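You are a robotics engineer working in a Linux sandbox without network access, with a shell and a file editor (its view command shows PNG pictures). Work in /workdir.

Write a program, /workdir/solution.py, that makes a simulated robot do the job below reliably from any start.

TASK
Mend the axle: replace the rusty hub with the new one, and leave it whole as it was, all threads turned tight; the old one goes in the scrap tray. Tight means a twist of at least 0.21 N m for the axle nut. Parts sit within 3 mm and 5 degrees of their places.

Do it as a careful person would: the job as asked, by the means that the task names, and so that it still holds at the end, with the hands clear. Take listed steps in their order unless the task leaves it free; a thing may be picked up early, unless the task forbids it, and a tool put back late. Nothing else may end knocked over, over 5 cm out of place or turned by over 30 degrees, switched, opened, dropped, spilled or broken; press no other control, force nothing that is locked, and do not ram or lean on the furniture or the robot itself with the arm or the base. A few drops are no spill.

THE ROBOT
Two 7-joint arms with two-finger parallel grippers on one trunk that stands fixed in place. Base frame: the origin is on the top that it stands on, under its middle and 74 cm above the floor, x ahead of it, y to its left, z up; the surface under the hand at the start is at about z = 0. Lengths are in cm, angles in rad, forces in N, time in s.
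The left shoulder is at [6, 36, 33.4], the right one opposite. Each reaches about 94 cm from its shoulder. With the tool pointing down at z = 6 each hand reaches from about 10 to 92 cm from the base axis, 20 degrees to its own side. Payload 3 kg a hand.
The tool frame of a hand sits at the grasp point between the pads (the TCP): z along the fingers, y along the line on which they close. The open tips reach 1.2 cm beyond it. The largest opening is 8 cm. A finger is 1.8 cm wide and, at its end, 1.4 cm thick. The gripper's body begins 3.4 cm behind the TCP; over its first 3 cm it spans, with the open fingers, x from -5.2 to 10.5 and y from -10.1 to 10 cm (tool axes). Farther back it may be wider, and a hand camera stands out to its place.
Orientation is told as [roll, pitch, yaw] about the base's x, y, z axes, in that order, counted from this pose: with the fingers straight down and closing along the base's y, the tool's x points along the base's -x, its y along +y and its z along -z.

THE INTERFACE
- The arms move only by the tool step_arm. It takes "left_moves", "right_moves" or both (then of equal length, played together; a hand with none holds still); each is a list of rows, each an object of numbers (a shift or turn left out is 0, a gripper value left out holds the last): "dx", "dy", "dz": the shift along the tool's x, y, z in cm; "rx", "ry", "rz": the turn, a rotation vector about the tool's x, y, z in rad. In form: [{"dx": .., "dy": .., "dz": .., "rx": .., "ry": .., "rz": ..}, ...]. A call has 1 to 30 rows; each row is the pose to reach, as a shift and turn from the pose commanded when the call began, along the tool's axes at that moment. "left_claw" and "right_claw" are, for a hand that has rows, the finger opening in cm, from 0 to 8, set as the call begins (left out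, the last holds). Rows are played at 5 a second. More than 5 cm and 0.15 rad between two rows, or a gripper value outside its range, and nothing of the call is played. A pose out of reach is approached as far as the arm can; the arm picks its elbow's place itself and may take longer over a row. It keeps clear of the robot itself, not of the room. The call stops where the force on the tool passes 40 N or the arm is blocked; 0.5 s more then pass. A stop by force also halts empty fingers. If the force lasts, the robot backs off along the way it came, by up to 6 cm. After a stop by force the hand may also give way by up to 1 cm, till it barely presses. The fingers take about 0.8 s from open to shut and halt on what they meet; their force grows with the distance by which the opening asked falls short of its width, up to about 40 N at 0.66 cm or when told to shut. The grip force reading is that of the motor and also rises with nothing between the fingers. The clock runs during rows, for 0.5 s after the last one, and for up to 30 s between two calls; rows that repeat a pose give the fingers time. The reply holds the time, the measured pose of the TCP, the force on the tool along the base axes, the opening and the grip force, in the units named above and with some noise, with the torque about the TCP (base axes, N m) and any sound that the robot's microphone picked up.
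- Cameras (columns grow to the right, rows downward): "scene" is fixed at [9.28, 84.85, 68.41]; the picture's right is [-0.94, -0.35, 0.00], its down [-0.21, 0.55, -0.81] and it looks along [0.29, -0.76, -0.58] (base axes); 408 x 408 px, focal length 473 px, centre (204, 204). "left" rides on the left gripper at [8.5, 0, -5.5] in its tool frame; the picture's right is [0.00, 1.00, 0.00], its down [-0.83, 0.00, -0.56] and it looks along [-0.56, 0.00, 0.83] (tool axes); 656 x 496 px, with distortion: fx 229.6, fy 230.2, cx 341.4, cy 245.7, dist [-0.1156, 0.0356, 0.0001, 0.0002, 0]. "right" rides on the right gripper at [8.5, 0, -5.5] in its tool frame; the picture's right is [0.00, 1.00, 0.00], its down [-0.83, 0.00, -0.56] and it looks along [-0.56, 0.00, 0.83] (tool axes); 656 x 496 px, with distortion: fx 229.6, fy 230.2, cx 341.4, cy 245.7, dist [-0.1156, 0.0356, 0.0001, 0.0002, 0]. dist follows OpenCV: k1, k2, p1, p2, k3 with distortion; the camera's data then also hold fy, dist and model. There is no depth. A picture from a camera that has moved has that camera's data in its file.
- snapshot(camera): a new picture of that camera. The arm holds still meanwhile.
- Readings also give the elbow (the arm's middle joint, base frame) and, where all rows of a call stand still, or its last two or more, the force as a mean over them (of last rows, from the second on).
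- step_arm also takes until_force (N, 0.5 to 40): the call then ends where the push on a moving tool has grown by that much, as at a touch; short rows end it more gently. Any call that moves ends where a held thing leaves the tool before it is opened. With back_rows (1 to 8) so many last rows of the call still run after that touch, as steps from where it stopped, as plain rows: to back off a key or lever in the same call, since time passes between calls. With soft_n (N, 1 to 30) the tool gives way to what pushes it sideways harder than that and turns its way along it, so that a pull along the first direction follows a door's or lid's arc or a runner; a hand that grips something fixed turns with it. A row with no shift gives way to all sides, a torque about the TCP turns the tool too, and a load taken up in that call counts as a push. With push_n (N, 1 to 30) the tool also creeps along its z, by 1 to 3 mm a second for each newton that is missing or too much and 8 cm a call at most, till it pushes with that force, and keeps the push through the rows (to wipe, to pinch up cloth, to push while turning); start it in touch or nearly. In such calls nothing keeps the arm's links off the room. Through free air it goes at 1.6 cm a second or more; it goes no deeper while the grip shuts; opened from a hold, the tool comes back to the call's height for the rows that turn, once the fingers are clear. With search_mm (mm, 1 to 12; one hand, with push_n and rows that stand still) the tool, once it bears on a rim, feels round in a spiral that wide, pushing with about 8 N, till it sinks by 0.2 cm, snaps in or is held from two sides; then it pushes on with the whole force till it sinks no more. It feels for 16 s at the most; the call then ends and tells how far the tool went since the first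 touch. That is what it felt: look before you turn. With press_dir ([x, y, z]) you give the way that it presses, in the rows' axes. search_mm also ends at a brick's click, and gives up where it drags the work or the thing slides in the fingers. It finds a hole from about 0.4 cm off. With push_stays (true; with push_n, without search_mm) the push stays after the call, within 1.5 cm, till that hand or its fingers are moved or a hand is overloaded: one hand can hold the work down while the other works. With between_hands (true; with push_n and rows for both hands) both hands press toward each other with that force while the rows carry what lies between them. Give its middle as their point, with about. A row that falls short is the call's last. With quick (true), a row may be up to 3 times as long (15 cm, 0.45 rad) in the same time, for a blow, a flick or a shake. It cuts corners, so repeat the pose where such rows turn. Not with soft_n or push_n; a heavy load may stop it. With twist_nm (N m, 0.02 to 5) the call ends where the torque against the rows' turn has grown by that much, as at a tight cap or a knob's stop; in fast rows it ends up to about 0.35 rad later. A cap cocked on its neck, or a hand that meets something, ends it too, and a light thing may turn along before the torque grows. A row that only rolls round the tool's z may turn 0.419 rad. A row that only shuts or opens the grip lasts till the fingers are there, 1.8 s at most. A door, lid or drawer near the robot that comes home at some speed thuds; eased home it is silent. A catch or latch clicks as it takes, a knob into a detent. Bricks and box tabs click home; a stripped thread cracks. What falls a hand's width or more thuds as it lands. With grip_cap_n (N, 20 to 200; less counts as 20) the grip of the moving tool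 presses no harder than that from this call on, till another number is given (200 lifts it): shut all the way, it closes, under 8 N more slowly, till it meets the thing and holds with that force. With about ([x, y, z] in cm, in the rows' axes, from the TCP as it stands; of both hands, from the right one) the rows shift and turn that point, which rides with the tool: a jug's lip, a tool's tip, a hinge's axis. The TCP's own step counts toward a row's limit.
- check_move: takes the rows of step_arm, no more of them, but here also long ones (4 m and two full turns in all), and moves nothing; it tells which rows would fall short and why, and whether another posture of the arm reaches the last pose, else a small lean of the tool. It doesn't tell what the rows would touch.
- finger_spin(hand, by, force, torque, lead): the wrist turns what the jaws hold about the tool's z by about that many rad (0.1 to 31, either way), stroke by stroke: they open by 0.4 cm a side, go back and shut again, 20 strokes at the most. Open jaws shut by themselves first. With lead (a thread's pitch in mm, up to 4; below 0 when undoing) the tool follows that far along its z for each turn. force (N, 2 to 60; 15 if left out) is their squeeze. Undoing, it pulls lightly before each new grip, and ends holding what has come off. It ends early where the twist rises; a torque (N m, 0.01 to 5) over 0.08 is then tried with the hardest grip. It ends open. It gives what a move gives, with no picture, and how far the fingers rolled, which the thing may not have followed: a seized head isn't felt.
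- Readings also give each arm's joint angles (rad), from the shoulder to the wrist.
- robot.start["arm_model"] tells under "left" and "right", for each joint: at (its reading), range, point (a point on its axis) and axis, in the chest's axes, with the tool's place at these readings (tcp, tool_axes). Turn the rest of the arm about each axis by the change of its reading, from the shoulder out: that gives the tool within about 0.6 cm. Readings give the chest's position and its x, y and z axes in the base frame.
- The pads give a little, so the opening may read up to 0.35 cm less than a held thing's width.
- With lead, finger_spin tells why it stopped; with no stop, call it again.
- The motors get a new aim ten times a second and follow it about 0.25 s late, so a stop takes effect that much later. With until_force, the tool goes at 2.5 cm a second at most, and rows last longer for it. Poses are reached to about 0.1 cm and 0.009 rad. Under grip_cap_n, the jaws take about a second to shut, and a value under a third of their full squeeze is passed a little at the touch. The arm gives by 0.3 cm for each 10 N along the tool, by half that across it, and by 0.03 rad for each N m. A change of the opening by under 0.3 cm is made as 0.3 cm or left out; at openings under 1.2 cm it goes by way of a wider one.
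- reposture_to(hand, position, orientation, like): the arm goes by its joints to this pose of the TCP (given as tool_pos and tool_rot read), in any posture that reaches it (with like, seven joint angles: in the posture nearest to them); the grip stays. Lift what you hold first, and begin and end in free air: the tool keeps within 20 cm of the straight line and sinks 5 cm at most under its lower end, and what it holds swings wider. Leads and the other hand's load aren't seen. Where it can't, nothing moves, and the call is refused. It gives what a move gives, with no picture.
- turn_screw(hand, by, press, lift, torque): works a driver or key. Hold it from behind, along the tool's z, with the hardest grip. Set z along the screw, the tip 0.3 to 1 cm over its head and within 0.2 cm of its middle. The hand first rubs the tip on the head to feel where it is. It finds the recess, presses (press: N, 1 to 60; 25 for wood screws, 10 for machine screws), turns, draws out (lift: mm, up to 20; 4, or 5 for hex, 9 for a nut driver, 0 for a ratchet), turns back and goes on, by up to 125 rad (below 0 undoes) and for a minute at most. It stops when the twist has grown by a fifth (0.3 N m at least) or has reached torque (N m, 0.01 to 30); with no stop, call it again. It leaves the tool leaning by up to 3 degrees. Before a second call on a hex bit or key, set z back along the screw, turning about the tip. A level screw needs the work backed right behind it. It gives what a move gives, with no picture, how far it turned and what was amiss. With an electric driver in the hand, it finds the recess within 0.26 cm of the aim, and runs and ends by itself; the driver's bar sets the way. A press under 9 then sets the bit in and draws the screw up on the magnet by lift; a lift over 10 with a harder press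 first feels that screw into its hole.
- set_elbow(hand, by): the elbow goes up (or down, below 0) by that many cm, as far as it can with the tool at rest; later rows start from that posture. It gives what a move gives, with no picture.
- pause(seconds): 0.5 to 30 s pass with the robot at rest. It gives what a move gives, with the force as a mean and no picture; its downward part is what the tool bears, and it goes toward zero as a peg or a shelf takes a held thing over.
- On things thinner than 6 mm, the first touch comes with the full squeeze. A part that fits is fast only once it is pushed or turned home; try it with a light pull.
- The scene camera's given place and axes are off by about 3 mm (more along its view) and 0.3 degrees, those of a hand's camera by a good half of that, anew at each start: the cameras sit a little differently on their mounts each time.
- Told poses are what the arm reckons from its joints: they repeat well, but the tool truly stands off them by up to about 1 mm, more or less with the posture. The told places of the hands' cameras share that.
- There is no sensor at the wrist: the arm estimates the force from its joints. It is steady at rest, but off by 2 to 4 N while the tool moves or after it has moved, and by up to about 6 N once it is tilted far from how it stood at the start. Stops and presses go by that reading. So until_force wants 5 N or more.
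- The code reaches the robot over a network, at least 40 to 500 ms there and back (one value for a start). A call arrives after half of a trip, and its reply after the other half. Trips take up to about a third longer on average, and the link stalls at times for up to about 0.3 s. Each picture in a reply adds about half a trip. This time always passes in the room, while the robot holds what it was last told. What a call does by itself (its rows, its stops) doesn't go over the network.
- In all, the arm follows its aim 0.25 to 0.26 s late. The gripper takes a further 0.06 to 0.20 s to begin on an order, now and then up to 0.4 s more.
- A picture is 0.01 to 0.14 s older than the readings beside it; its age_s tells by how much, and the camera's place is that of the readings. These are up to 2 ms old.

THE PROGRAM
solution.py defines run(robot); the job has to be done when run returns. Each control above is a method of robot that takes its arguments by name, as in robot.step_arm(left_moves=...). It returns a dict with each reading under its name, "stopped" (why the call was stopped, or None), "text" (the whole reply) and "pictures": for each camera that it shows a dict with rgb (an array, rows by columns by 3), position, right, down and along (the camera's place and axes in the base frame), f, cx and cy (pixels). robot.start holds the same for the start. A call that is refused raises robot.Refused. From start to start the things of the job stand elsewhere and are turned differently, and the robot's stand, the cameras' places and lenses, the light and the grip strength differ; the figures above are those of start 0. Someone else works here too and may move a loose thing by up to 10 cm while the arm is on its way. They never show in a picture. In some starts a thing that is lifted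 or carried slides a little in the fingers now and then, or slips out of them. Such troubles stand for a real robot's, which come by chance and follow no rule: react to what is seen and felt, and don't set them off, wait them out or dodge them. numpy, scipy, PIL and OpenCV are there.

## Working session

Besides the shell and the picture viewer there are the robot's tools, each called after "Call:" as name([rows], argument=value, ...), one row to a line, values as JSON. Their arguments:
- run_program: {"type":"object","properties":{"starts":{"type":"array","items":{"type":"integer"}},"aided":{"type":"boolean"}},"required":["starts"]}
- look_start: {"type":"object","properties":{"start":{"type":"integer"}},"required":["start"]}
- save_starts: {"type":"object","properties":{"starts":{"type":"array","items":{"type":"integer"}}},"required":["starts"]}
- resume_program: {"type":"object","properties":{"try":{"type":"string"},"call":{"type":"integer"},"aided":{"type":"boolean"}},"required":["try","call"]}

Start 0 reads:
time: 0.0
left_tool_pos: [43.43, 46.32, 34.84]
left_tool_rot: [0.0, 0.0, 0.0]
left_wrist_force: [0.0, -0.2, -0.1]
left_ft_torque: [0.01, 0.01, -0.01]
left_opening: 8.0
left_gripper_force: 0.1
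left_joint angles: [-0.3, -0.506, 0.028, 2.532, 0.016, 1.115, -0.283]
left_elbow: [-1.71, 33.4, 64.99]
right_tool_pos: [48.49, 1.86, 43.87]
right_tool_rot: [0.0, 0.0, -0.002]
right_wrist_force: [0.0, -0.1, 0.0]
right_ft_torque: [0.0, 0.0, 0.0]
right_opening: 8.0
right_gripper_force: 0.0
right_joint angles: [0.639, 0.019, 0.091, 1.772, -0.002, 1.353, 0.73]
right_elbow: [12.61, -30.22, 64.81]
chest position: [-0.01, 0.02, 33.4]
chest axes: [[1.0, -0.0002, 0.0], [0.0002, 1.0, 0.0], [0.0, 0.0, 1.0]]
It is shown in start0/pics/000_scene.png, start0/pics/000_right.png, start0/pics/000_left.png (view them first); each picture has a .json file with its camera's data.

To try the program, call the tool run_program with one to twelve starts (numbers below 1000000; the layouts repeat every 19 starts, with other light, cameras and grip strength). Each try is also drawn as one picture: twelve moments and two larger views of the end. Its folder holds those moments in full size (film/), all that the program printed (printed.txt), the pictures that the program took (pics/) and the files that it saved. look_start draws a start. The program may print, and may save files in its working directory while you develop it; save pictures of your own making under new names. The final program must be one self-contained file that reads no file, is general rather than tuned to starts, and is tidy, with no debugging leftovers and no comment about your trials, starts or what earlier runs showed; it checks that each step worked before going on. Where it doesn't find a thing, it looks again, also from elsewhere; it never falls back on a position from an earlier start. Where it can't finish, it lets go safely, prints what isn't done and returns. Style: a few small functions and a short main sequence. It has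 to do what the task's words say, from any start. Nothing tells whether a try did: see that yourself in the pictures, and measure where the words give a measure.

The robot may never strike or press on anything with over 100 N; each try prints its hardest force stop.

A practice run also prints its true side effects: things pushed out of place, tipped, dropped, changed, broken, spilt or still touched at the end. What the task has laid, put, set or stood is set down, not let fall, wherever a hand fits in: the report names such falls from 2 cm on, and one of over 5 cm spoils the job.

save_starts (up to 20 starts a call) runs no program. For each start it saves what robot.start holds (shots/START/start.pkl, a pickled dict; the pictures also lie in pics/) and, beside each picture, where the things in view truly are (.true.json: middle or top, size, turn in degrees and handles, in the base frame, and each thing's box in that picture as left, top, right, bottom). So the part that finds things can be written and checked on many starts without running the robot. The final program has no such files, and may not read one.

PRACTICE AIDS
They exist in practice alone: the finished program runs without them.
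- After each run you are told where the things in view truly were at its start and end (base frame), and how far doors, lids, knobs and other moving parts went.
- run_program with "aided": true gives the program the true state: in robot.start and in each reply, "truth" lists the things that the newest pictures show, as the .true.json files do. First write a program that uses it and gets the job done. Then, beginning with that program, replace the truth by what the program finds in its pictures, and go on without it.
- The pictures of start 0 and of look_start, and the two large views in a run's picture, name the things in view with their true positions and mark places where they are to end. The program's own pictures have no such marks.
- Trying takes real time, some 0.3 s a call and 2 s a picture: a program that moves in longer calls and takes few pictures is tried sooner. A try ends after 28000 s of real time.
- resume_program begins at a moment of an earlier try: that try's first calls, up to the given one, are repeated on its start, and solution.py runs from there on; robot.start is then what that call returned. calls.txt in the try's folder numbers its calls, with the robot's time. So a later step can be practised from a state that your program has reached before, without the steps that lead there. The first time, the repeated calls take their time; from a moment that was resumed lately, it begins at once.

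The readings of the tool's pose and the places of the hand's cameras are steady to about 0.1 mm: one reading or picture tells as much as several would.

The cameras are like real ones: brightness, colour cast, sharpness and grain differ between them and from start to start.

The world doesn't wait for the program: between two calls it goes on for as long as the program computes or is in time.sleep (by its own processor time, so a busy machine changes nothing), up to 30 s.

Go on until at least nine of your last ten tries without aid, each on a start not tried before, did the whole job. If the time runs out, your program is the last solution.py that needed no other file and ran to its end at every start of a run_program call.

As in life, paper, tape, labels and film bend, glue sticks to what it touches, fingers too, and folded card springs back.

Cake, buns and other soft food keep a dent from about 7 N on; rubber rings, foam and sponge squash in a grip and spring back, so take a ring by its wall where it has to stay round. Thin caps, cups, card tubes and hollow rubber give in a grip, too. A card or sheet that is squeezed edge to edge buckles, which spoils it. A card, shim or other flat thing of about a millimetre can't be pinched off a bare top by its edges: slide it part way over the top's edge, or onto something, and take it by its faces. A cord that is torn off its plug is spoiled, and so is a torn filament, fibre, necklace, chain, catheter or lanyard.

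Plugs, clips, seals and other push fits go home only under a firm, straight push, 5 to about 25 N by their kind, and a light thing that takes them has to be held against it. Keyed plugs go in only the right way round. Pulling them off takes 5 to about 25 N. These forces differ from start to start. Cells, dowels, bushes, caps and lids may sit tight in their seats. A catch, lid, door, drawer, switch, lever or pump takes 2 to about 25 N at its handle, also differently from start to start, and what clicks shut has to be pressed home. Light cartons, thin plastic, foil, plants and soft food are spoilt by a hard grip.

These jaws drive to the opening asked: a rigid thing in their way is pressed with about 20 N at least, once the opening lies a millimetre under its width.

```bash
cd /workdir; ls -laR . | head -50; cat start0/pics/*.json; nproc; python3 -c "import cv2, scipy, numpy; print(cv2.__version__, scipy.__version__, numpy.__version__)"; pip list 2>/dev/null
```

```text
.:
total 16
drwxr-xr-x  4 agent agent 4096 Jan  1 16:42 .
drwxr-xr-x 22 root  root  4096 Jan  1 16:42 ..
drwxr-xr-x  2 agent agent 4096 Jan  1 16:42 pics
drwxr-xr-x  3 agent agent 4096 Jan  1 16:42 start0

./pics:
total 8
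drwxr-xr-x 2 agent agent 4096 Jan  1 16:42 .
drwxr-xr-x 4 agent agent 4096 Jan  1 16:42 ..

./start0:
total 12
drwxr-xr-x 3 agent agent 4096 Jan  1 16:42 .
drwxr-xr-x 4 agent agent 4096 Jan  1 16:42 ..
drwxr-xr-x 2 agent agent 4096 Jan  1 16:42 pics

./start0/pics:
total 1192
drwxr-xr-x 2 agent agent   4096 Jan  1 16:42 .
drwxr-xr-x 3 agent agent   4096 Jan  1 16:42 ..
-rw-r--r-- 1 agent agent    271 Jan  1  1970 000_left.json
-rw-r--r-- 1 agent agent 475306 Jan  1  1970 000_left.png
-rw-r--r-- 1 agent agent    269 Jan  1  1970 000_right.json
-rw-r--r-- 1 agent agent 448641 Jan  1  1970 000_right.png
-rw-r--r-- 1 agent agent    194 Jan  1  1970 000_scene.json
-rw-r--r-- 1 agent agent 267159 Jan  1  1970 000_scene.png
{"position": [34.97, 46.35, 40.37], "right": [0.0003, 1.0, -0.0019], "down": [0.8274, 0.0009, 0.5616], "along": [0.5616, -0.0017, -0.8274], "f": 229.6, "cx": 341.4, "cy": 245.7, "fy": 230.2, "dist": [-0.1156, 0.0356, 0.0001, 0.0002, 0], "model": "radial", "age_s": 0.104}{"position": [40.01, 1.8, 49.41], "right": [0.0009, 1.0, -0.0021], "down": [0.8273, 0.0005, 0.5618], "along": [0.5618, -0.0023, -0.8273], "f": 229.6, "cx": 341.4, "cy": 245.7, "fy": 230.2, "dist": [-0.1156, 0.0356, 0.0001, 0.0002, 0], "model": "radial", "age_s": 0.118}{"position": [9.28, 84.85, 68.41], "right": [-0.936, -0.3519, 0.0], "down": [-0.2056, 0.5469, -0.8116], "along": [0.2856, -0.7597, -0.5842], "f": 473.0, "cx": 204.0, "cy": 204.0, "age_s": 0.122}2
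4.12.0 1.16.1 2.3.5
```

View /workdir/start0/pics/000_scene.png

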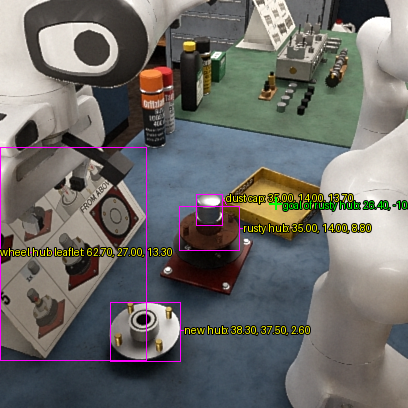

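View /workdir/start0/pics/000_right.png

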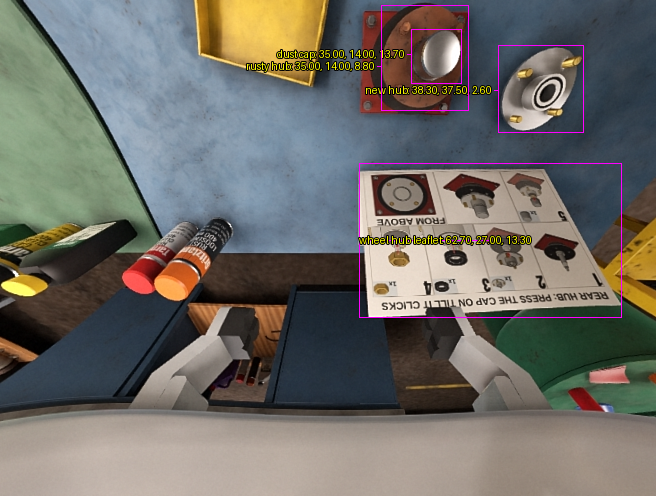

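View /workdir/start0/pics/000_left.png

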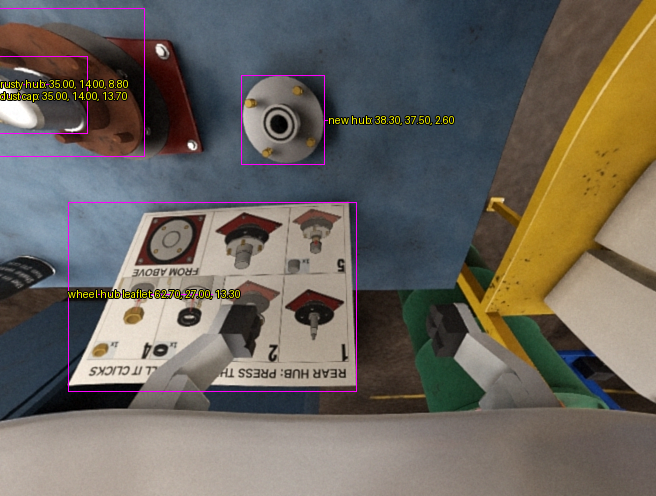

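```bash
cd /workdir; python3 -c "
from PIL import Image
im=Image.open('start0/pics/000_right.png').crop((350,150,630,330)).rotate(180).resize((1400,900),Image.LANCZOS); im.save('/tmp/a.png')
im=Image.open('start0/pics/000_left.png').crop((60,190,370,400)).rotate(180).resize((1395,945),Image.LANCZOS); im.save('/tmp/b.png')
"
```

```text
(no output)
```

View /tmp/a.png

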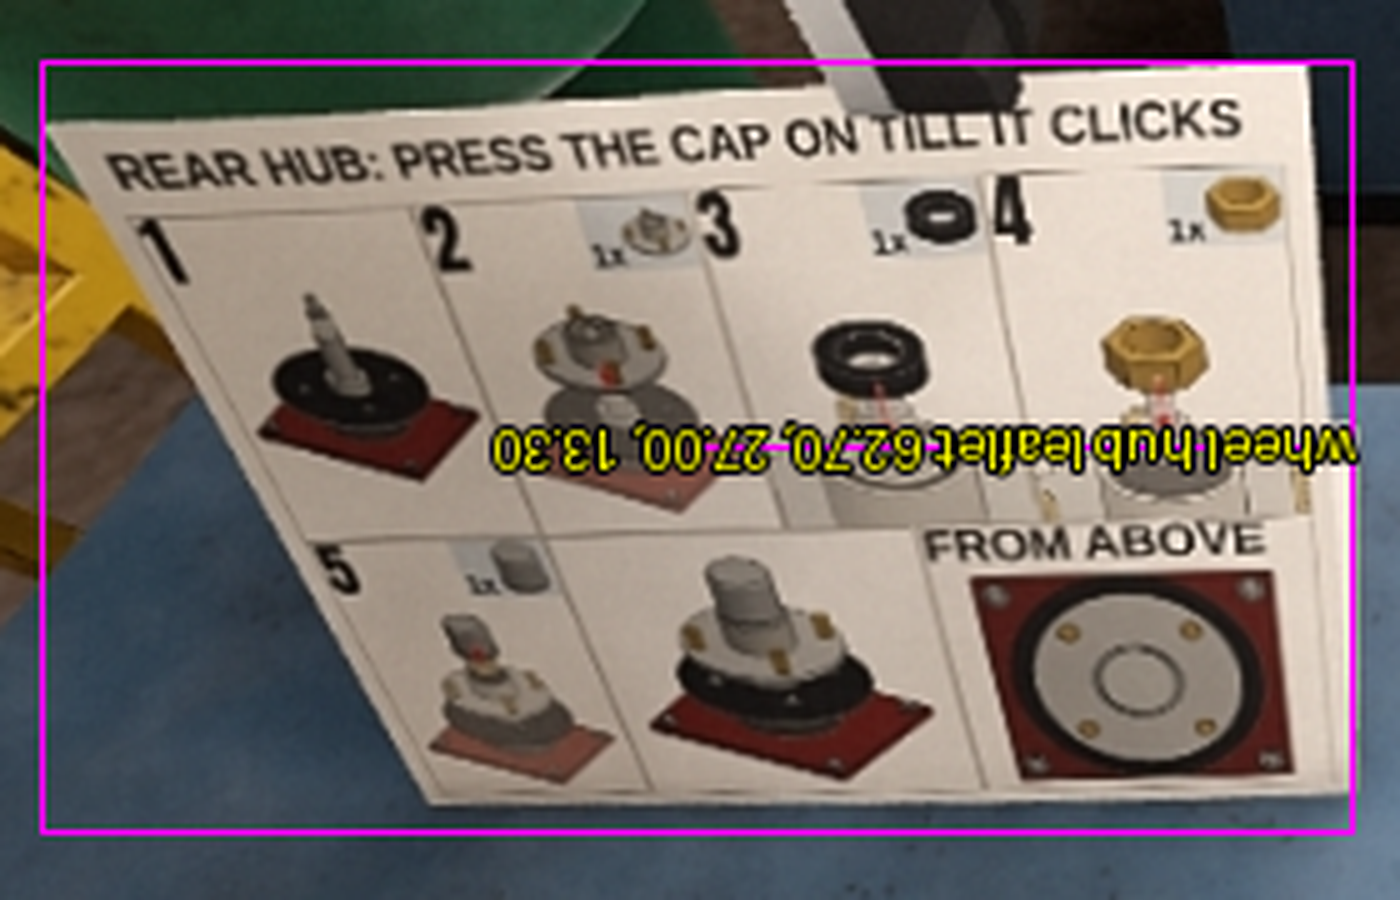

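Call:
save_starts(starts=[0,1,2,3,4,5,6,7])

```text
shots/0: start.pkl, pics/000_scene.true.json, pics/000_right.true.json, pics/000_left.true.json
shots/1: start.pkl, pics/000_scene.true.json, pics/000_right.true.json, pics/000_left.true.json
shots/2: start.pkl, pics/000_scene.true.json, pics/000_right.true.json, pics/000_left.true.json
shots/3: start.pkl, pics/000_scene.true.json, pics/000_right.true.json, pics/000_left.true.json
shots/4: start.pkl, pics/000_scene.true.json, pics/000_right.true.json, pics/000_left.true.json
shots/5: start.pkl, pics/000_scene.true.json, pics/000_right.true.json, pics/000_left.true.json
shots/6: start.pkl, pics/000_scene.true.json, pics/000_right.true.json, pics/000_left.true.json
shots/7: start.pkl, pics/000_scene.true.json, pics/000_right.true.json, pics/000_left.true.json
```

Call:
save_starts(starts=[8,9,10,11,12,13,14,15,16,17,18])

```text
shots/8: start.pkl, pics/000_scene.true.json, pics/000_right.true.json, pics/000_left.true.json
shots/9: start.pkl, pics/000_scene.true.json, pics/000_right.true.json, pics/000_left.true.json
shots/10: start.pkl, pics/000_scene.true.json, pics/000_right.true.json, pics/000_left.true.json
shots/11: start.pkl, pics/000_scene.true.json, pics/000_right.true.json, pics/000_left.true.json
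shots/12: start.pkl, pics/000_scene.true.json, pics/000_right.true.json, pics/000_left.true.json
shots/13: start.pkl, pics/000_scene.true.json, pics/000_right.true.json, pics/000_left.true.json
shots/14: start.pkl, pics/000_scene.true.json, pics/000_right.true.json, pics/000_left.true.json
shots/15: start.pkl, pics/000_scene.true.json, pics/000_right.true.json, pics/000_left.true.json
shots/16: start.pkl, pics/000_scene.true.json, pics/000_right.true.json, pics/000_left.true.json
shots/17: start.pkl, pics/000_scene.true.json, pics/000_right.true.json, pics/000_left.true.json
shots/18: start.pkl, pics/000_scene.true.json, pics/000_right.true.json, pics/000_left.true.json
```

```bash
cd /workdir; cat shots/0/pics/*.true.json; python3 -c "
import pickle
d=pickle.load(open('shots/0/start.pkl','rb'))
for k,v in d.items():
    if k=='pictures':
        for c,p in v.items(): print(c,{a:(b.shape if a=='rgb' else b) for a,b in p.items()})
    else: print(k,v)
"
```

```text
{"time_s": 0.0, "things": [{"name": "new hub", "centre": [38.3, 37.5, 2.6], "size": [12.2, 12.2, 5.2], "yaw": 101.0, "tilt": 0, "foot_top_z": [0.0, 5.2], "box": [241, 75, 324, 164]}, {"name": "dust cap", "centre": [35.0, 14.0, 13.7], "size": [4.7, 4.7, 4.4], "yaw": -90.0, "tilt": 0, "foot_top_z": [11.5, 15.9], "box": [-41, 56, 87, 133]}, {"name": "rusty hub", "centre": [35.0, 14.0, 8.8], "size": [12.2, 12.2, 5.2], "yaw": -90.0, "tilt": 0, "foot_top_z": [6.2, 11.4], "box": [-42, 8, 144, 156]}, {"name": "scrap tray", "top": [26.4, -10.0, 0.4], "size": [17.6, 17.6], "yaw": -105.0}, {"name": "wheel hub leaflet", "centre": [62.7, 27.0, 13.3], "size": [42.0, 19.3, 26.5], "yaw": -88.0, "tilt": 0, "foot_top_z": [0.0, 26.5], "box": [68, 202, 356, 391]}]}{"time_s": 0.0, "things": [{"name": "new hub", "centre": [38.3, 37.5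, 2.6], "size": [12.2, 12.2, 5.2], "yaw": 101.0, "tilt": 0, "foot_top_z": [0.0, 5.2], "box": [498, 45, 583, 132]}, {"name": "dust cap", "centre": [35.0, 14.0, 13.7], "size": [4.7, 4.7, 4.4], "yaw": -90.0, "tilt": 0, "foot_top_z": [11.5, 15.9], "box": [411, 29, 461, 83]}, {"name": "rusty hub", "centre": [35.0, 14.0, 8.8], "size": [12.2, 12.2, 5.2], "yaw": -90.0, "tilt": 0, "foot_top_z": [6.2, 11.4], "box": [381, 5, 468, 110]}, {"name": "scrap tray", "top": [26.4, -10.0, 0.4], "size": [17.6, 17.6], "yaw": -105.0}, {"name": "wheel hub leaflet", "centre": [62.7, 27.0, 13.3], "size": [42.0, 19.3, 26.5], "yaw": -88.0, "tilt": 0, "foot_top_z": [0.0, 26.5], "box": [359, 163, 621, 317]}]}{"time_s": 0.0, "things": [{"name": "new hub", "centre": [38.3, 37.5, 2.6], "size": [12.2, 12.2, 5.2], "yaw": 101.0, "tilt": 0, "foot_top_z": [0.0, 5.2], "box": [110, 302, 180, 361]}, {"name": "dust cap", "centre": [35.0, 14.0, 13.7], "size": [4.7, 4.7, 4.4], "yaw": -90.0, "tilt": 0, "foot_top_z": [11.5, 15.9], "box": [196, 194, 222, 225]}, {"name": "rusty hub", "centre": [35.0, 14.0, 8.8], "size": [12.2, 12.2, 5.2], "yaw": -90.0, "tilt": 0, "foot_top_z": [6.2, 11.4], "box": [179, 206, 239, 250]}, {"name": "scrap tray", "top": [26.4, -10.0, 0.4], "size": [17.6, 17.6], "yaw": -105.0}, {"name": "wheel hub leaflet", "centre": [62.7, 27.0, 13.3], "size": [42.0, 19.3, 26.5], "yaw": -88.0, "tilt": 0, "foot_top_z": [0.0, 26.5], "box": [0, 147, 146, 360]}]}stopped None
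text time: 0.0
left_tool_pos: [43.43, 46.32, 34.84]
left_tool_rot: [0.0, 0.0, 0.0]
left_wrist_force: [0.0, -0.2, -0.1]
left_ft_torque: [0.01, 0.01, -0.01]
left_opening: 8.0
left_gripper_force: 0.1
left_joint angles: [-0.3, -0.506, 0.028, 2.532, 0.016, 1.115, -0.283]
left_elbow: [-1.71, 33.4, 64.99]
right_tool_pos: [48.49, 1.86, 43.87]
right_tool_rot: [0.0, 0.0, -0.002]
right_wrist_force: [0.0, -0.1, 0.0]
right_ft_torque: [0.0, 0.0, 0.0]
right_opening: 8.0
right_gripper_force: 0.0
right_joint angles: [0.639, 0.019, 0.091, 1.772, -0.002, 1.353, 0.73]
right_elbow: [12.61, -30.22, 64.81]
chest position: [-0.01, 0.02, 33.4]
chest axes: [[1.0, -0.0002, 0.0], [0.0002, 1.0, 0.0], [0.0, 0.0, 1.0]]
time 0.0
left_tool_pos [43.43, 46.32, 34.84]
left_tool_rot [0.0, 0.0, 0.0]
left_wrist_force [0.0, -0.2, -0.1]
left_ft_torque [0.01, 0.01, -0.01]
left_opening 8.0
left_gripper_force 0.1
left_joint angles [-0.3, -0.506, 0.028, 2.532, 0.016, 1.115, -0.283]
left_elbow [-1.71, 33.4, 64.99]
right_tool_pos [48.49, 1.86, 43.87]
right_tool_rot [0.0, 0.0, -0.002]
right_wrist_force [0.0, -0.1, 0.0]
right_ft_torque [0.0, 0.0, 0.0]
right_opening 8.0
right_gripper_force 0.0
right_joint angles [0.639, 0.019, 0.091, 1.772, -0.002, 1.353, 0.73]
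right_elbow [12.61, -30.22, 64.81]
chest position [-0.01, 0.02, 33.4]
chest axes [[1.0, -0.0002, 0.0], [0.0002, 1.0, 0.0], [0.0, 0.0, 1.0]]
scene {'position': array([ 9.28, 84.85, 68.41]), 'right': array([-0.936 , -0.3519,  0.    ]), 'down': array([-0.2056,  0.5469, -0.8116]), 'along': array([ 0.2856, -0.7597, -0.5842]), 'f': 473.0, 'cx': 204.0, 'cy': 204.0, 'age_s': 0.122, 'rgb': (408, 408, 3)}
right {'position': array([40.01,  1.8 , 49.41]), 'right': array([ 9.0e-04,  1.0e+00, -2.1e-03]), 'down': array([8.273e-01, 5.000e-04, 5.618e-01]), 'along': array([ 0.5618, -0.0023, -0.8273]), 'f': 229.6, 'cx': 341.4, 'cy': 245.7, 'fy': 230.2, 'dist': array([-1.156e-01,  3.560e-02,  1.000e-04,  2.000e-04,  0.000e+00]), 'model': 'radial', 'age_s': 0.118, 'rgb': (496, 656, 3)}
left {'position': array([34.97, 46.35, 40.37]), 'right': array([ 3.0e-04,  1.0e+00, -1.9e-03]), 'down': array([0.8274, 0.0009, 0.5616]), 'along': array([ 0.5616, -0.0017, -0.8274]), 'f': 229.6, 'cx': 341.4, 'cy': 245.7, 'fy': 230.2, 'dist': array([-1.156e-01,  3.560e-02,  1.000e-04,  2.000e-04,  0.000e+00]), 'model': 'radial', 'age_s': 0.104, 'rgb': (496, 656, 3)}
arm_model {'left': {'at': [-0.29985, -0.50545, 0.02775, 2.5323, 0.01518, 1.11527, -0.28274], 'range': [[-2.86234, 2.86234], [-1.72788, 1.72788], [-2.86234, 2.86234], [0.10472, 3.03687], [-2.86234, 2.86234], [-0.57596, 3.12414], [-3.64774, 2.07694]], 'point': [[6.0, 36.0, 0.0], [6.0, 36.0, 0.0], [-8.62, 31.48, 27.65], [-1.66, 33.39, 31.64], [34.98, 43.89, 22.14], [34.98, 43.89, 22.14], [43.42, 46.34, 11.43]], 'axis': [[0.0, 0.0, -1.0], [-0.2954, 0.9554, 0.0], [0.4626, 0.1431, -0.8749], [-0.2722, 0.9622, 0.0134], [-0.8622, -0.25, 0.4405], [-0.2786, 0.9604, -0.0002], [0.0005, 0.0004, 1.0]], 'slides': [False, False, False, False, False, False, False], 'tcp':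 [43.42, 46.33, 1.43], 'tool_axes': [[-1.0, 0.0003, 0.0005], [0.0003, 1.0, -0.0004], [-0.0005, -0.0004, -1.0]]}, 'right': {'at': [0.63897, 0.01868, 0.09006, 1.77081, -0.00192, 1.35263, 0.73007], 'range': [[-2.86234, 2.86234], [-1.72788, 1.72788], [-2.86234, 2.86234], [0.10472, 3.03687], [-2.86234, 2.86234], [-0.57596, 3.12414], [-3.64774, 2.07694]], 'point': [[6.0, -36.0, 0.0], [6.0, -36.0, 0.0], [6.47, -35.65, 31.6], [12.62, -30.15, 31.45], [41.92, -3.99, 31.17], [41.92, -3.99, 31.17], [48.48, 1.87, 20.47]], 'axis': [[0.0, 0.0, 1.0], [-0.5963, 0.8028, 0.0], [0.015, 0.0111, 0.9998], [-0.6661, 0.7459, 0.0017], [0.7279, 0.6505, -0.2168], [-0.6664, 0.7456, -0.0002], [-0.0001, -0.0003, -1.0]], 'slides': [False, False, False, False, False, False, False], 'tcp': [48.48, 1.87, 10.47], 'tool_axes': [[-1.0, 0.0007, 0.0001], [0.0007, 1.0, -0.0003], [-0.0001, -0.0003, -1.0]]}}
```

```bash
cd /workdir; python3 -c "
import pickle,json
from PIL import Image
for s in range(19):
    d=pickle.load(open(f'shots/{s}/start.pkl','rb'))
    T={}
    for c in ['scene','left','right']:
        for t in json.load(open(f'shots/{s}/pics/000_{c}.true.json'))['things']: T[t['name']]=t
    print(s,'L',d['left_tool_pos'],'R',d['right_tool_pos'],'cam',d['pictures']['scene']['position'],d['pictures']['scene']['f'],d['chest position'])
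    for n,t in sorted(T.items()): print('    ',n,t.get('centre',t.get('top')),t['size'],t['yaw'])
for k in range(0,19,5):
    W=Image.new('RGB',(408+656*2,496*5))
    for i,s in enumerate(range(k,min(k+5,19))):
        d=pickle.load(open(f'shots/{s}/start.pkl','rb'))
        W.paste(Image.fromarray(d['pictures']['scene']['rgb']),(0,i*420))
        W.paste(Image.fromarray(d['pictures']['right']['rgb'][:420]),(408,i*420))
        W.paste(Image.fromarray(d['pictures']['left']['rgb'][:420]),(408+656,i*420))
    W.crop((0,0,1720,2100)).save(f'/tmp/m{k}.png')
"
```

```text
0 L [43.43, 46.32, 34.84] R [48.49, 1.86, 43.87] cam [ 9.28 84.85 68.41] 473.0 [-0.01, 0.02, 33.4]
     dust cap [35.0, 14.0, 13.7] [4.7, 4.7, 4.4] -90.0
     new hub [38.3, 37.5, 2.6] [12.2, 12.2, 5.2] 101.0
     rusty hub [35.0, 14.0, 8.8] [12.2, 12.2, 5.2] -90.0
     scrap tray [26.4, -10.0, 0.4] [17.6, 17.6] -105.0
     wheel hub leaflet [62.7, 27.0, 13.3] [42.0, 19.3, 26.5] -88.0
1 L [45.4, 38.43, 38.13] R [48.54, 0.6, 37.07] cam [-2.54 80.81 83.18] 461.3 [-0.01, -0.01, 33.39]
     dust cap [30.0, 9.0, 13.7] [4.7, 4.7, 4.4] -90.0
     new hub [26.6, 41.8, 2.6] [12.2, 12.2, 5.2] -60.0
     rusty hub [30.0, 9.0, 8.8] [12.2, 12.2, 5.2] -90.0
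     wheel hub leaflet [52.1, 39.7, 13.3] [42.0, 19.3, 26.5] -86.0
2 L [51.32, 38.05, 41.99] R [51.47, -10.56, 37.89] cam [-21.48 -53.62  73.96] 428.0 [0.0, -0.01, 33.38]
     dust cap [35.0, 9.0, 13.7] [4.7, 4.7, 4.4] -90.0
     new hub [39.6, 33.0, 2.6] [12.2, 12.2, 5.2] -24.0
     rust loosener can [68.0, -34.0, 11.0] [6.6, 6.6, 22.0] -110.0
     rusty hub [35.0, 9.0, 8.8] [12.2, 12.2, 5.2] -90.0
     scrap tray [42.3, -19.9, 1.8] [19.0, 19.0, 3.5] -56.0
     wheel hub leaflet [62.2, 38.3, 13.3] [42.0, 19.3, 26.5] -91.0
3 L [46.36, 32.61, 35.67] R [58.97, -2.62, 35.36] cam [-17.14 -55.61 119.02] 560.5 [0.0, 0.01, 33.4]
     dust cap [30.0, 9.0, 13.7] [4.7, 4.7, 4.4] -90.0
     new hub [24.3, 32.6, 2.6] [12.2, 12.2, 5.2] -122.0
     rust loosener can [63.0, -34.0, 11.0] [6.6, 6.6, 22.0] -110.0
     rusty hub [30.0, 9.0, 8.8] [12.2, 12.2, 5.2] -90.0
     scrap tray [41.4, -12.5, 1.8] [19.0, 19.0, 3.5] -96.0
     wheel hub leaflet [52.3, 32.8, 13.3] [42.0, 19.3, 26.5] -85.0
4 L [55.61, 24.16, 34.6] R [69.44, -35.93, 34.54] cam [-10.41 -64.63 124.78] 497.1 [0.0, 0.02, 33.41]
     brake cleaner can [69.0, -48.0, 9.8] [6.6, 6.6, 19.6] -78.0
     dust cap [35.0, 4.0, 13.7] [4.7, 4.7, 4.4] -90.0
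     new hub [38.5, 22.7, 2.6] [12.2, 12.2, 5.2] 46.0
     oil bottle [68.0, -69.0, 11.2] [10.4, 5.6, 22.4] -82.0
     rust loosener can [68.0, -39.0, 11.0] [6.6, 6.6, 22.0] -110.0
     rusty hub [35.0, 4.0, 8.8] [12.2, 12.2, 5.2] -90.0
     wheel hub leaflet [59.4, 27.6, 13.3] [42.0, 19.3, 26.5] -88.0
5 L [49.26, 26.25, 33.51] R [63.23, -23.18, 35.37] cam [ 38.36 117.07 139.79] 560.5 [0.01, 0.03, 33.4]
     dust cap [27.6, 6.4, 13.7] [4.7, 4.7, 4.4] -135.0
     new hub [44.6, 18.3, 2.6] [12.2, 12.2, 5.2] -105.0
     rusty hub [27.6, 6.4, 8.8] [12.2, 12.2, 5.2] -135.0
     scrap tray [24.2, -17.2, 0.4] [17.6, 17.6] -100.0
     washer fluid pitcher [40.3, 58.7, 7.5] [15.1, 9.5, 15.0] -130.0
     wheel hub leaflet [63.6, 4.7, 13.3] [42.0, 19.3, 26.5] -133.0
6 L [43.57, 30.11, 41.1] R [54.1, -8.36, 33.65] cam [ 3.4  75.78 84.98] 429.7 [0.01, -0.01, 33.39]
     brake cleaner can [64.0, -43.0, 9.8] [6.6, 6.6, 19.6] -78.0
     dust cap [30.0, 9.0, 13.7] [4.7, 4.7, 4.4] -90.0
     new hub [35.5, 29.2, 2.6] [12.2, 12.2, 5.2] -89.0
     rust loosener can [63.0, -34.0, 11.0] [6.6, 6.6, 22.0] -110.0
     rusty hub [30.0, 9.0, 8.8] [12.2, 12.2, 5.2] -90.0
     scrap tray [25.2, -15.8, 1.8] [19.0, 19.0, 3.5] -60.0
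     wheel hub leaflet [57.4, 33.7, 13.3] [42.0, 19.3, 26.5] -96.0
7 L [39.5, 36.41, 39.27] R [53.46, -7.31, 34.34] cam [-2.83 78.78 75.6 ] 432.0 [-0.0, -0.02, 33.39]
     brake cleaner can [64.0, -43.0, 9.8] [6.6, 6.6, 19.6] -78.0
     dust cap [30.0, 9.0, 13.7] [4.7, 4.7, 4.4] -90.0
     new hub [29.5, 34.3, 2.6] [12.2, 12.2, 5.2] 39.0
     rust loosener can [63.0, -34.0, 11.0] [6.6, 6.6, 22.0] -110.0
     rusty hub [30.0, 9.0, 8.8] [12.2, 12.2, 5.2] -90.0
     scrap tray [35.9, -15.4, 1.8] [19.0, 19.0, 3.5] -102.0
     wheel hub leaflet [55.4, 32.7, 13.3] [42.0, 19.3, 26.5] -94.0
8 L [56.48, 40.85, 41.36] R [56.0, -2.18, 38.59] cam [-19.   -49.73 127.65] 560.5 [-0.0, -0.0, 33.4]
     dust cap [35.0, 14.0, 13.7] [4.7, 4.7, 4.4] -90.0
     new hub [17.5, 20.6, 2.6] [12.2, 12.2, 5.2] 36.0
     rust loosener can [68.0, -29.0, 11.0] [6.6, 6.6, 22.0] -110.0
     rusty hub [35.0, 14.0, 8.8] [12.2, 12.2, 5.2] -90.0
     wheel hub leaflet [61.5, 40.9, 13.3] [42.0, 19.3, 26.5] -83.0
9 L [40.01, 57.21, 44.14] R [55.67, 5.93, 35.99] cam [-10.15 -44.59  81.38] 442.3 [-0.0, 0.0, 33.39]
     dust cap [30.0, 19.0, 13.7] [4.7, 4.7, 4.4] -90.0
     new hub [33.5, 40.9, 2.6] [12.2, 12.2, 5.2] 100.0
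     rust loosener can [63.0, -24.0, 11.0] [6.6, 6.6, 22.0] -110.0
     rusty hub [30.0, 19.0, 8.8] [12.2, 12.2, 5.2] -90.0
     scrap tray [19.9, -10.1, 0.4] [17.6, 17.6] -121.0
     wheel hub leaflet [56.3, 30.8, 13.3] [42.0, 19.3, 26.5] -89.0
10 L [59.76, 27.87, 36.3] R [69.41, -35.97, 36.34] cam [-41.    68.92 126.33] 560.5 [-0.01, -0.01, 33.39]
     brake cleaner can [69.0, -48.0, 9.8] [6.6, 6.6, 19.6] -78.0
     dust cap [35.0, 4.0, 13.7] [4.7, 4.7, 4.4] -90.0
     new hub [15.7, 11.3, 2.6] [12.2, 12.2, 5.2] 114.0
     oil bottle [68.0, -69.0, 11.2] [10.4, 5.6, 22.4] -82.0
     rust loosener can [68.0, -39.0, 11.0] [6.6, 6.6, 22.0] -110.0
     rusty hub [35.0, 4.0, 8.8] [12.2, 12.2, 5.2] -90.0
     scrap tray [27.1, -25.7, 0.4] [17.6, 17.6] -72.0
     wheel hub leaflet [53.1, 39.7, 13.3] [42.0, 19.3, 26.5] -76.0
11 L [47.27, 41.83, 35.13] R [48.22, -5.38, 40.26] cam [  6.54  72.86 103.91] 550.5 [-0.01, -0.0, 33.39]
     dust cap [35.0, 14.0, 13.7] [4.7, 4.7, 4.4] -90.0
     new hub [32.0, 32.1, 2.6] [12.2, 12.2, 5.2] 7.0
     rust loosener can [68.0, -29.0, 11.0] [6.6, 6.6, 22.0] -110.0
     rusty hub [35.0, 14.0, 8.8] [12.2, 12.2, 5.2] -90.0
     wheel hub leaflet [58.5, 48.4, 13.3] [42.0, 19.3, 26.5] -89.0
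12 L [36.05, 51.92, 44.15] R [48.45, 2.71, 39.2] cam [-30.   -35.34  79.19] 449.2 [-0.0, 0.0, 33.41]
     dust cap [35.0, 14.0, 13.7] [4.7, 4.7, 4.4] -90.0
     new hub [38.2, 48.4, 2.6] [12.2, 12.2, 5.2] 155.0
     rusty hub [35.0, 14.0, 8.8] [12.2, 12.2, 5.2] -90.0
     scrap tray [22.5, -9.5, 0.4] [17.6, 17.6] -84.0
     wheel hub leaflet [60.0, 42.1, 13.3] [42.0, 19.3, 26.5] -92.0
13 L [43.15, 32.11, 36.49] R [48.45, -2.12, 41.17] cam [  4.26 -62.56  72.93] 533.5 [-0.01, 0.0, 33.39]
     dust cap [35.0, 9.0, 13.7] [4.7, 4.7, 4.4] -90.0
     new hub [28.2, 31.8, 2.6] [12.2, 12.2, 5.2] 18.0
     rusty hub [35.0, 9.0, 8.8] [12.2, 12.2, 5.2] -90.0
     scrap tray [23.8, -14.3, 0.4] [17.6, 17.6] -68.0
     wheel hub leaflet [56.0, 25.6, 13.3] [42.0, 19.3, 26.5] -84.0
14 L [58.07, 35.99, 33.52] R [59.8, -19.13, 39.47] cam [-23.93  96.88  85.82] 525.4 [0.02, 0.0, 33.4]
     brake cleaner can [69.0, -43.0, 9.8] [6.6, 6.6, 19.6] -78.0
     dust cap [35.0, 9.0, 13.7] [4.7, 4.7, 4.4] -90.0
     new hub [38.1, 27.4, 2.6] [12.2, 12.2, 5.2] 88.0
     rust loosener can [68.0, -34.0, 11.0] [6.6, 6.6, 22.0] -110.0
     rusty hub [35.0, 9.0, 8.8] [12.2, 12.2, 5.2] -90.0
     wheel hub leaflet [57.0, 28.6, 13.3] [42.0, 19.3, 26.5] -91.0
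15 L [53.67, 27.42, 37.42] R [69.45, -36.01, 37.34] cam [-4.65 67.41 77.82] 560.5 [-0.0, 0.01, 33.39]
     brake cleaner can [69.0, -48.0, 9.8] [6.6, 6.6, 19.6] -78.0
     dust cap [35.0, 4.0, 13.7] [4.7, 4.7, 4.4] -90.0
     new hub [29.9, 24.9, 2.6] [12.2, 12.2, 5.2] 113.0
     oil bottle [68.0, -69.0, 11.2] [10.4, 5.6, 22.4] -82.0
     rust loosener can [68.0, -39.0, 11.0] [6.6, 6.6, 22.0] -110.0
     rusty hub [35.0, 4.0, 8.8] [12.2, 12.2, 5.2] -90.0
     scrap tray [41.9, -22.8, 0.4] [17.6, 17.6] -127.0
     wheel hub leaflet [54.7, 22.3, 13.3] [42.0, 19.3, 26.5] -93.0
16 L [42.1, 36.92, 34.43] R [48.43, -2.49, 37.94] cam [-28.64 -32.98  81.03] 514.9 [0.0, -0.0, 33.4]
     dust cap [35.0, 9.0, 13.7] [4.7, 4.7, 4.4] -90.0
     new hub [34.7, 38.3, 2.6] [12.2, 12.2, 5.2] -39.0
     rusty hub [35.0, 9.0, 8.8] [12.2, 12.2, 5.2] -90.0
     scrap tray [40.1, -18.9, 1.8] [19.0, 19.0, 3.5] -91.0
     wheel hub leaflet [60.8, 41.8, 13.3] [42.0, 19.3, 26.5] -98.0
17 L [46.55, 26.37, 40.65] R [69.46, -36.05, 39.03] cam [ 8.92 65.59 93.55] 357.8 [-0.0, 0.01, 33.39]
     brake cleaner can [69.0, -48.0, 9.8] [6.6, 6.6, 19.6] -78.0
     dust cap [35.0, 4.0, 13.7] [4.7, 4.7, 4.4] -90.0
     new hub [25.5, 31.3, 2.6] [12.2, 12.2, 5.2] -37.0
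     oil bottle [68.0, -69.0, 11.2] [10.4, 5.6, 22.4] -82.0
     rust loosener can [68.0, -39.0, 11.0] [6.6, 6.6, 22.0] -110.0
     rusty hub [35.0, 4.0, 8.8] [12.2, 12.2, 5.2] -90.0
     scrap tray [48.2, -14.6, 0.4] [17.6, 17.6] -129.0
     wheel hub leaflet [59.6, 24.0, 13.3] [42.0, 19.3, 26.5] -96.0
18 L [47.28, 28.18, 37.35] R [58.69, -24.11, 39.18] cam [-12.84  -2.12 144.87] 560.5 [0.02, -0.02, 33.42]
     brake cleaner can [64.0, -48.0, 9.8] [6.6, 6.6, 19.6] -78.0
     dust cap [30.0, 4.0, 13.7] [4.7, 4.7, 4.4] -90.0
     new hub [11.1, 19.0, 2.6] [12.2, 12.2, 5.2] -7.0
     rust loosener can [63.0, -39.0, 11.0] [6.6, 6.6, 22.0] -110.0
     rusty hub [30.0, 4.0, 8.8] [12.2, 12.2, 5.2] -90.0
     scrap tray [38.4, -17.6, 1.8] [19.0, 19.0, 3.5] -87.0
     wheel hub leaflet [52.6, 18.4, 13.3] [42.0, 19.3, 26.5] -76.0
```

View /tmp/m0.png

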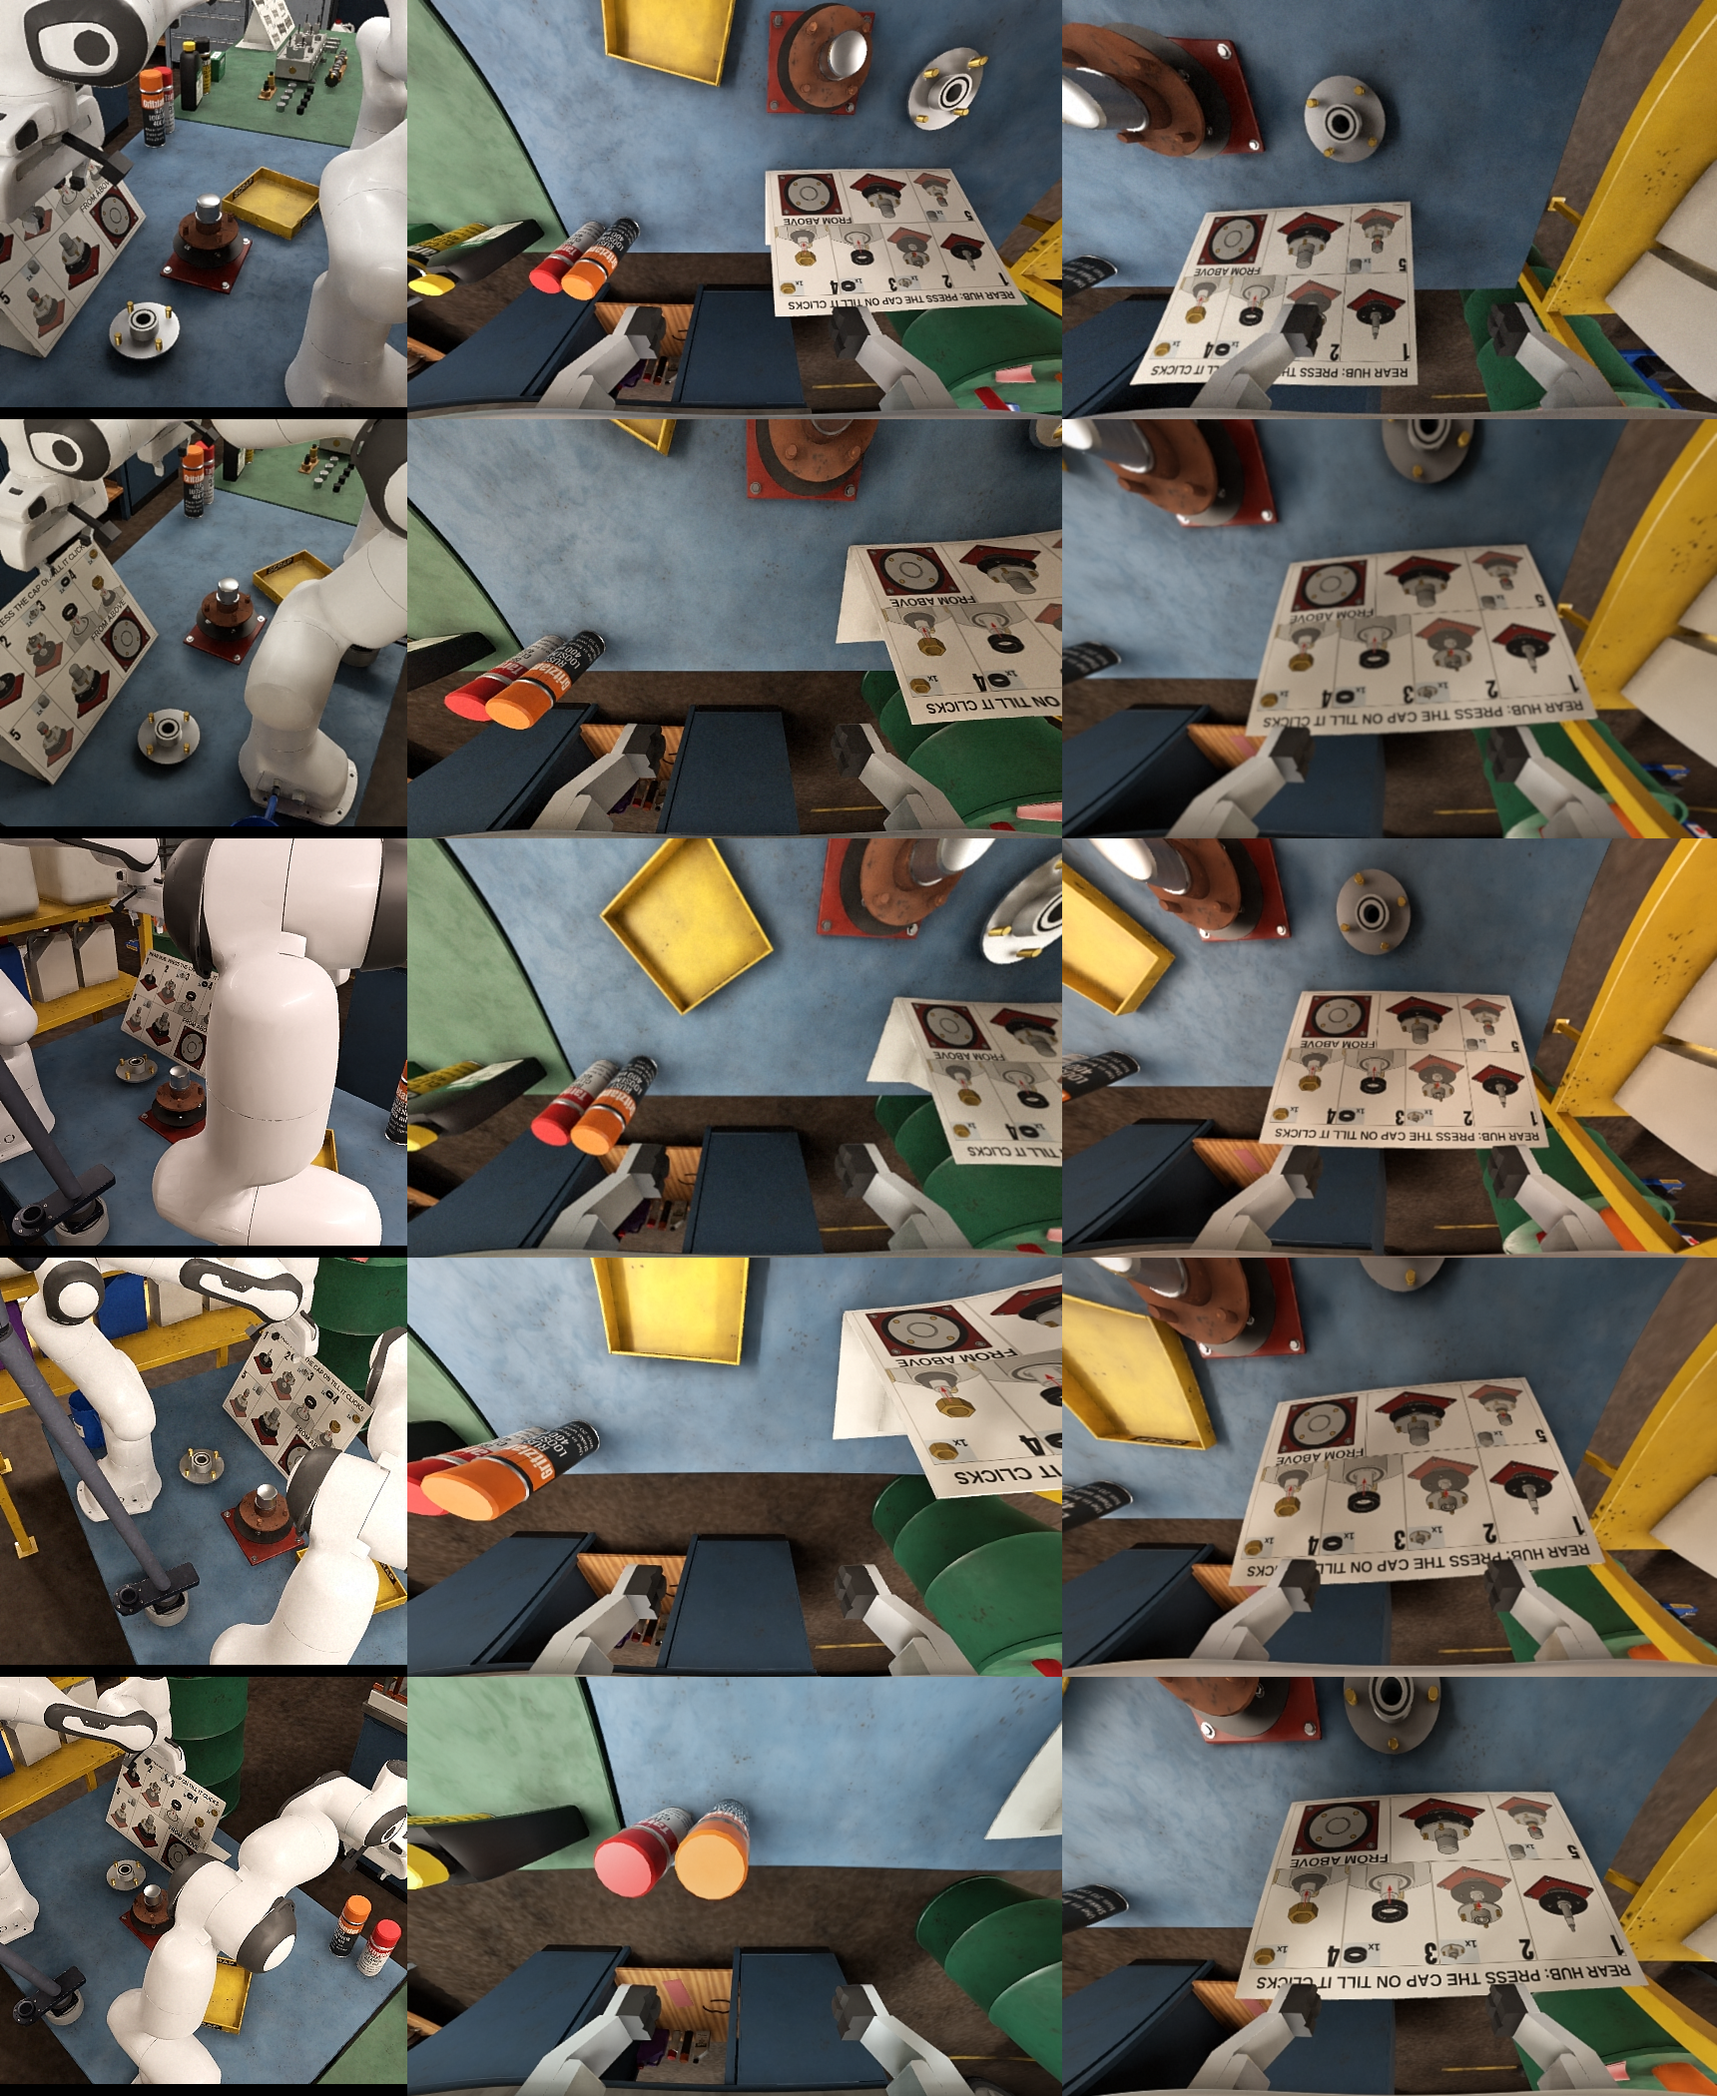

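```bash
cd /workdir; python3 -c "
import pickle,json
from PIL import Image
W=Image.new('RGB',(408*5,408*3))
for i,s in enumerate(range(4,19)):
    d=pickle.load(open(f'shots/{s}/start.pkl','rb'))
    W.paste(Image.fromarray(d['pictures']['scene']['rgb']),((i%5)*408,(i//5)*408))
    print(s,{c:(d['pictures'][c]['rgb'].shape,d['pictures'][c]['f'],d['pictures'][c]['cx'],d['pictures'][c]['cy'],d['pictures'][c].get('dist')) for c in ['left']}, d['left_tool_rot'])
W.save('/tmp/m.png')
"
```

```text
4 {'left': ((496, 656, 3), 229.6, 341.4, 245.7, array([-1.156e-01,  3.560e-02,  1.000e-04,  2.000e-04,  0.000e+00]))} [0.0, 0.0, 0.002]
5 {'left': ((496, 656, 3), 229.6, 341.4, 245.7, array([-1.156e-01,  3.560e-02,  1.000e-04,  2.000e-04,  0.000e+00]))} [0.0, 0.0, 0.0]
6 {'left': ((496, 656, 3), 229.6, 341.4, 245.7, array([-1.156e-01,  3.560e-02,  1.000e-04,  2.000e-04,  0.000e+00]))} [-0.002, -0.003, 0.0]
7 {'left': ((496, 656, 3), 229.6, 341.4, 245.7, array([-1.156e-01,  3.560e-02,  1.000e-04,  2.000e-04,  0.000e+00]))} [-0.002, 0.0, 0.002]
8 {'left': ((496, 656, 3), 229.6, 341.4, 245.7, array([-1.156e-01,  3.560e-02,  1.000e-04,  2.000e-04,  0.000e+00]))} [0.0, 0.002, 0.002]
9 {'left': ((496, 656, 3), 229.6, 341.4, 245.7, array([-1.156e-01,  3.560e-02,  1.000e-04,  2.000e-04,  0.000e+00]))} [0.0, 0.002, 0.0]
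10 {'left': ((496, 656, 3), 229.6, 341.4, 245.7, array([-1.156e-01,  3.560e-02,  1.000e-04,  2.000e-04,  0.000e+00]))} [0.002, 0.002, -0.002]
11 {'left': ((496, 656, 3), 229.6, 341.4, 245.7, array([-1.156e-01,  3.560e-02,  1.000e-04,  2.000e-04,  0.000e+00]))} [0.0, 0.0, 0.0]
12 {'left': ((496, 656, 3), 229.6, 341.4, 245.7, array([-1.156e-01,  3.560e-02,  1.000e-04,  2.000e-04,  0.000e+00]))} [0.0, 0.0, -0.005]
13 {'left': ((496, 656, 3), 229.6, 341.4, 245.7, array([-1.156e-01,  3.560e-02,  1.000e-04,  2.000e-04,  0.000e+00]))} [0.0, 0.0, 0.0]
14 {'left': ((496, 656, 3), 229.6, 341.4, 245.7, array([-1.156e-01,  3.560e-02,  1.000e-04,  2.000e-04,  0.000e+00]))} [0.0, -0.002, 0.0]
15 {'left': ((496, 656, 3), 229.6, 341.4, 245.7, array([-1.156e-01,  3.560e-02,  1.000e-04,  2.000e-04,  0.000e+00]))} [0.0, 0.0, 0.002]
16 {'left': ((496, 656, 3), 229.6, 341.4, 245.7, array([-1.156e-01,  3.560e-02,  1.000e-04,  2.000e-04,  0.000e+00]))} [0.0, -0.002, -0.002]
17 {'left': ((496, 656, 3), 229.6, 341.4, 245.7, array([-1.156e-01,  3.560e-02,  1.000e-04,  2.000e-04,  0.000e+00]))} [0.0, 0.0, 0.0]
18 {'left': ((496, 656, 3), 229.6, 341.4, 245.7, array([-1.156e-01,  3.560e-02,  1.000e-04,  2.000e-04,  0.000e+00]))} [0.0, -0.002, 0.004]
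```

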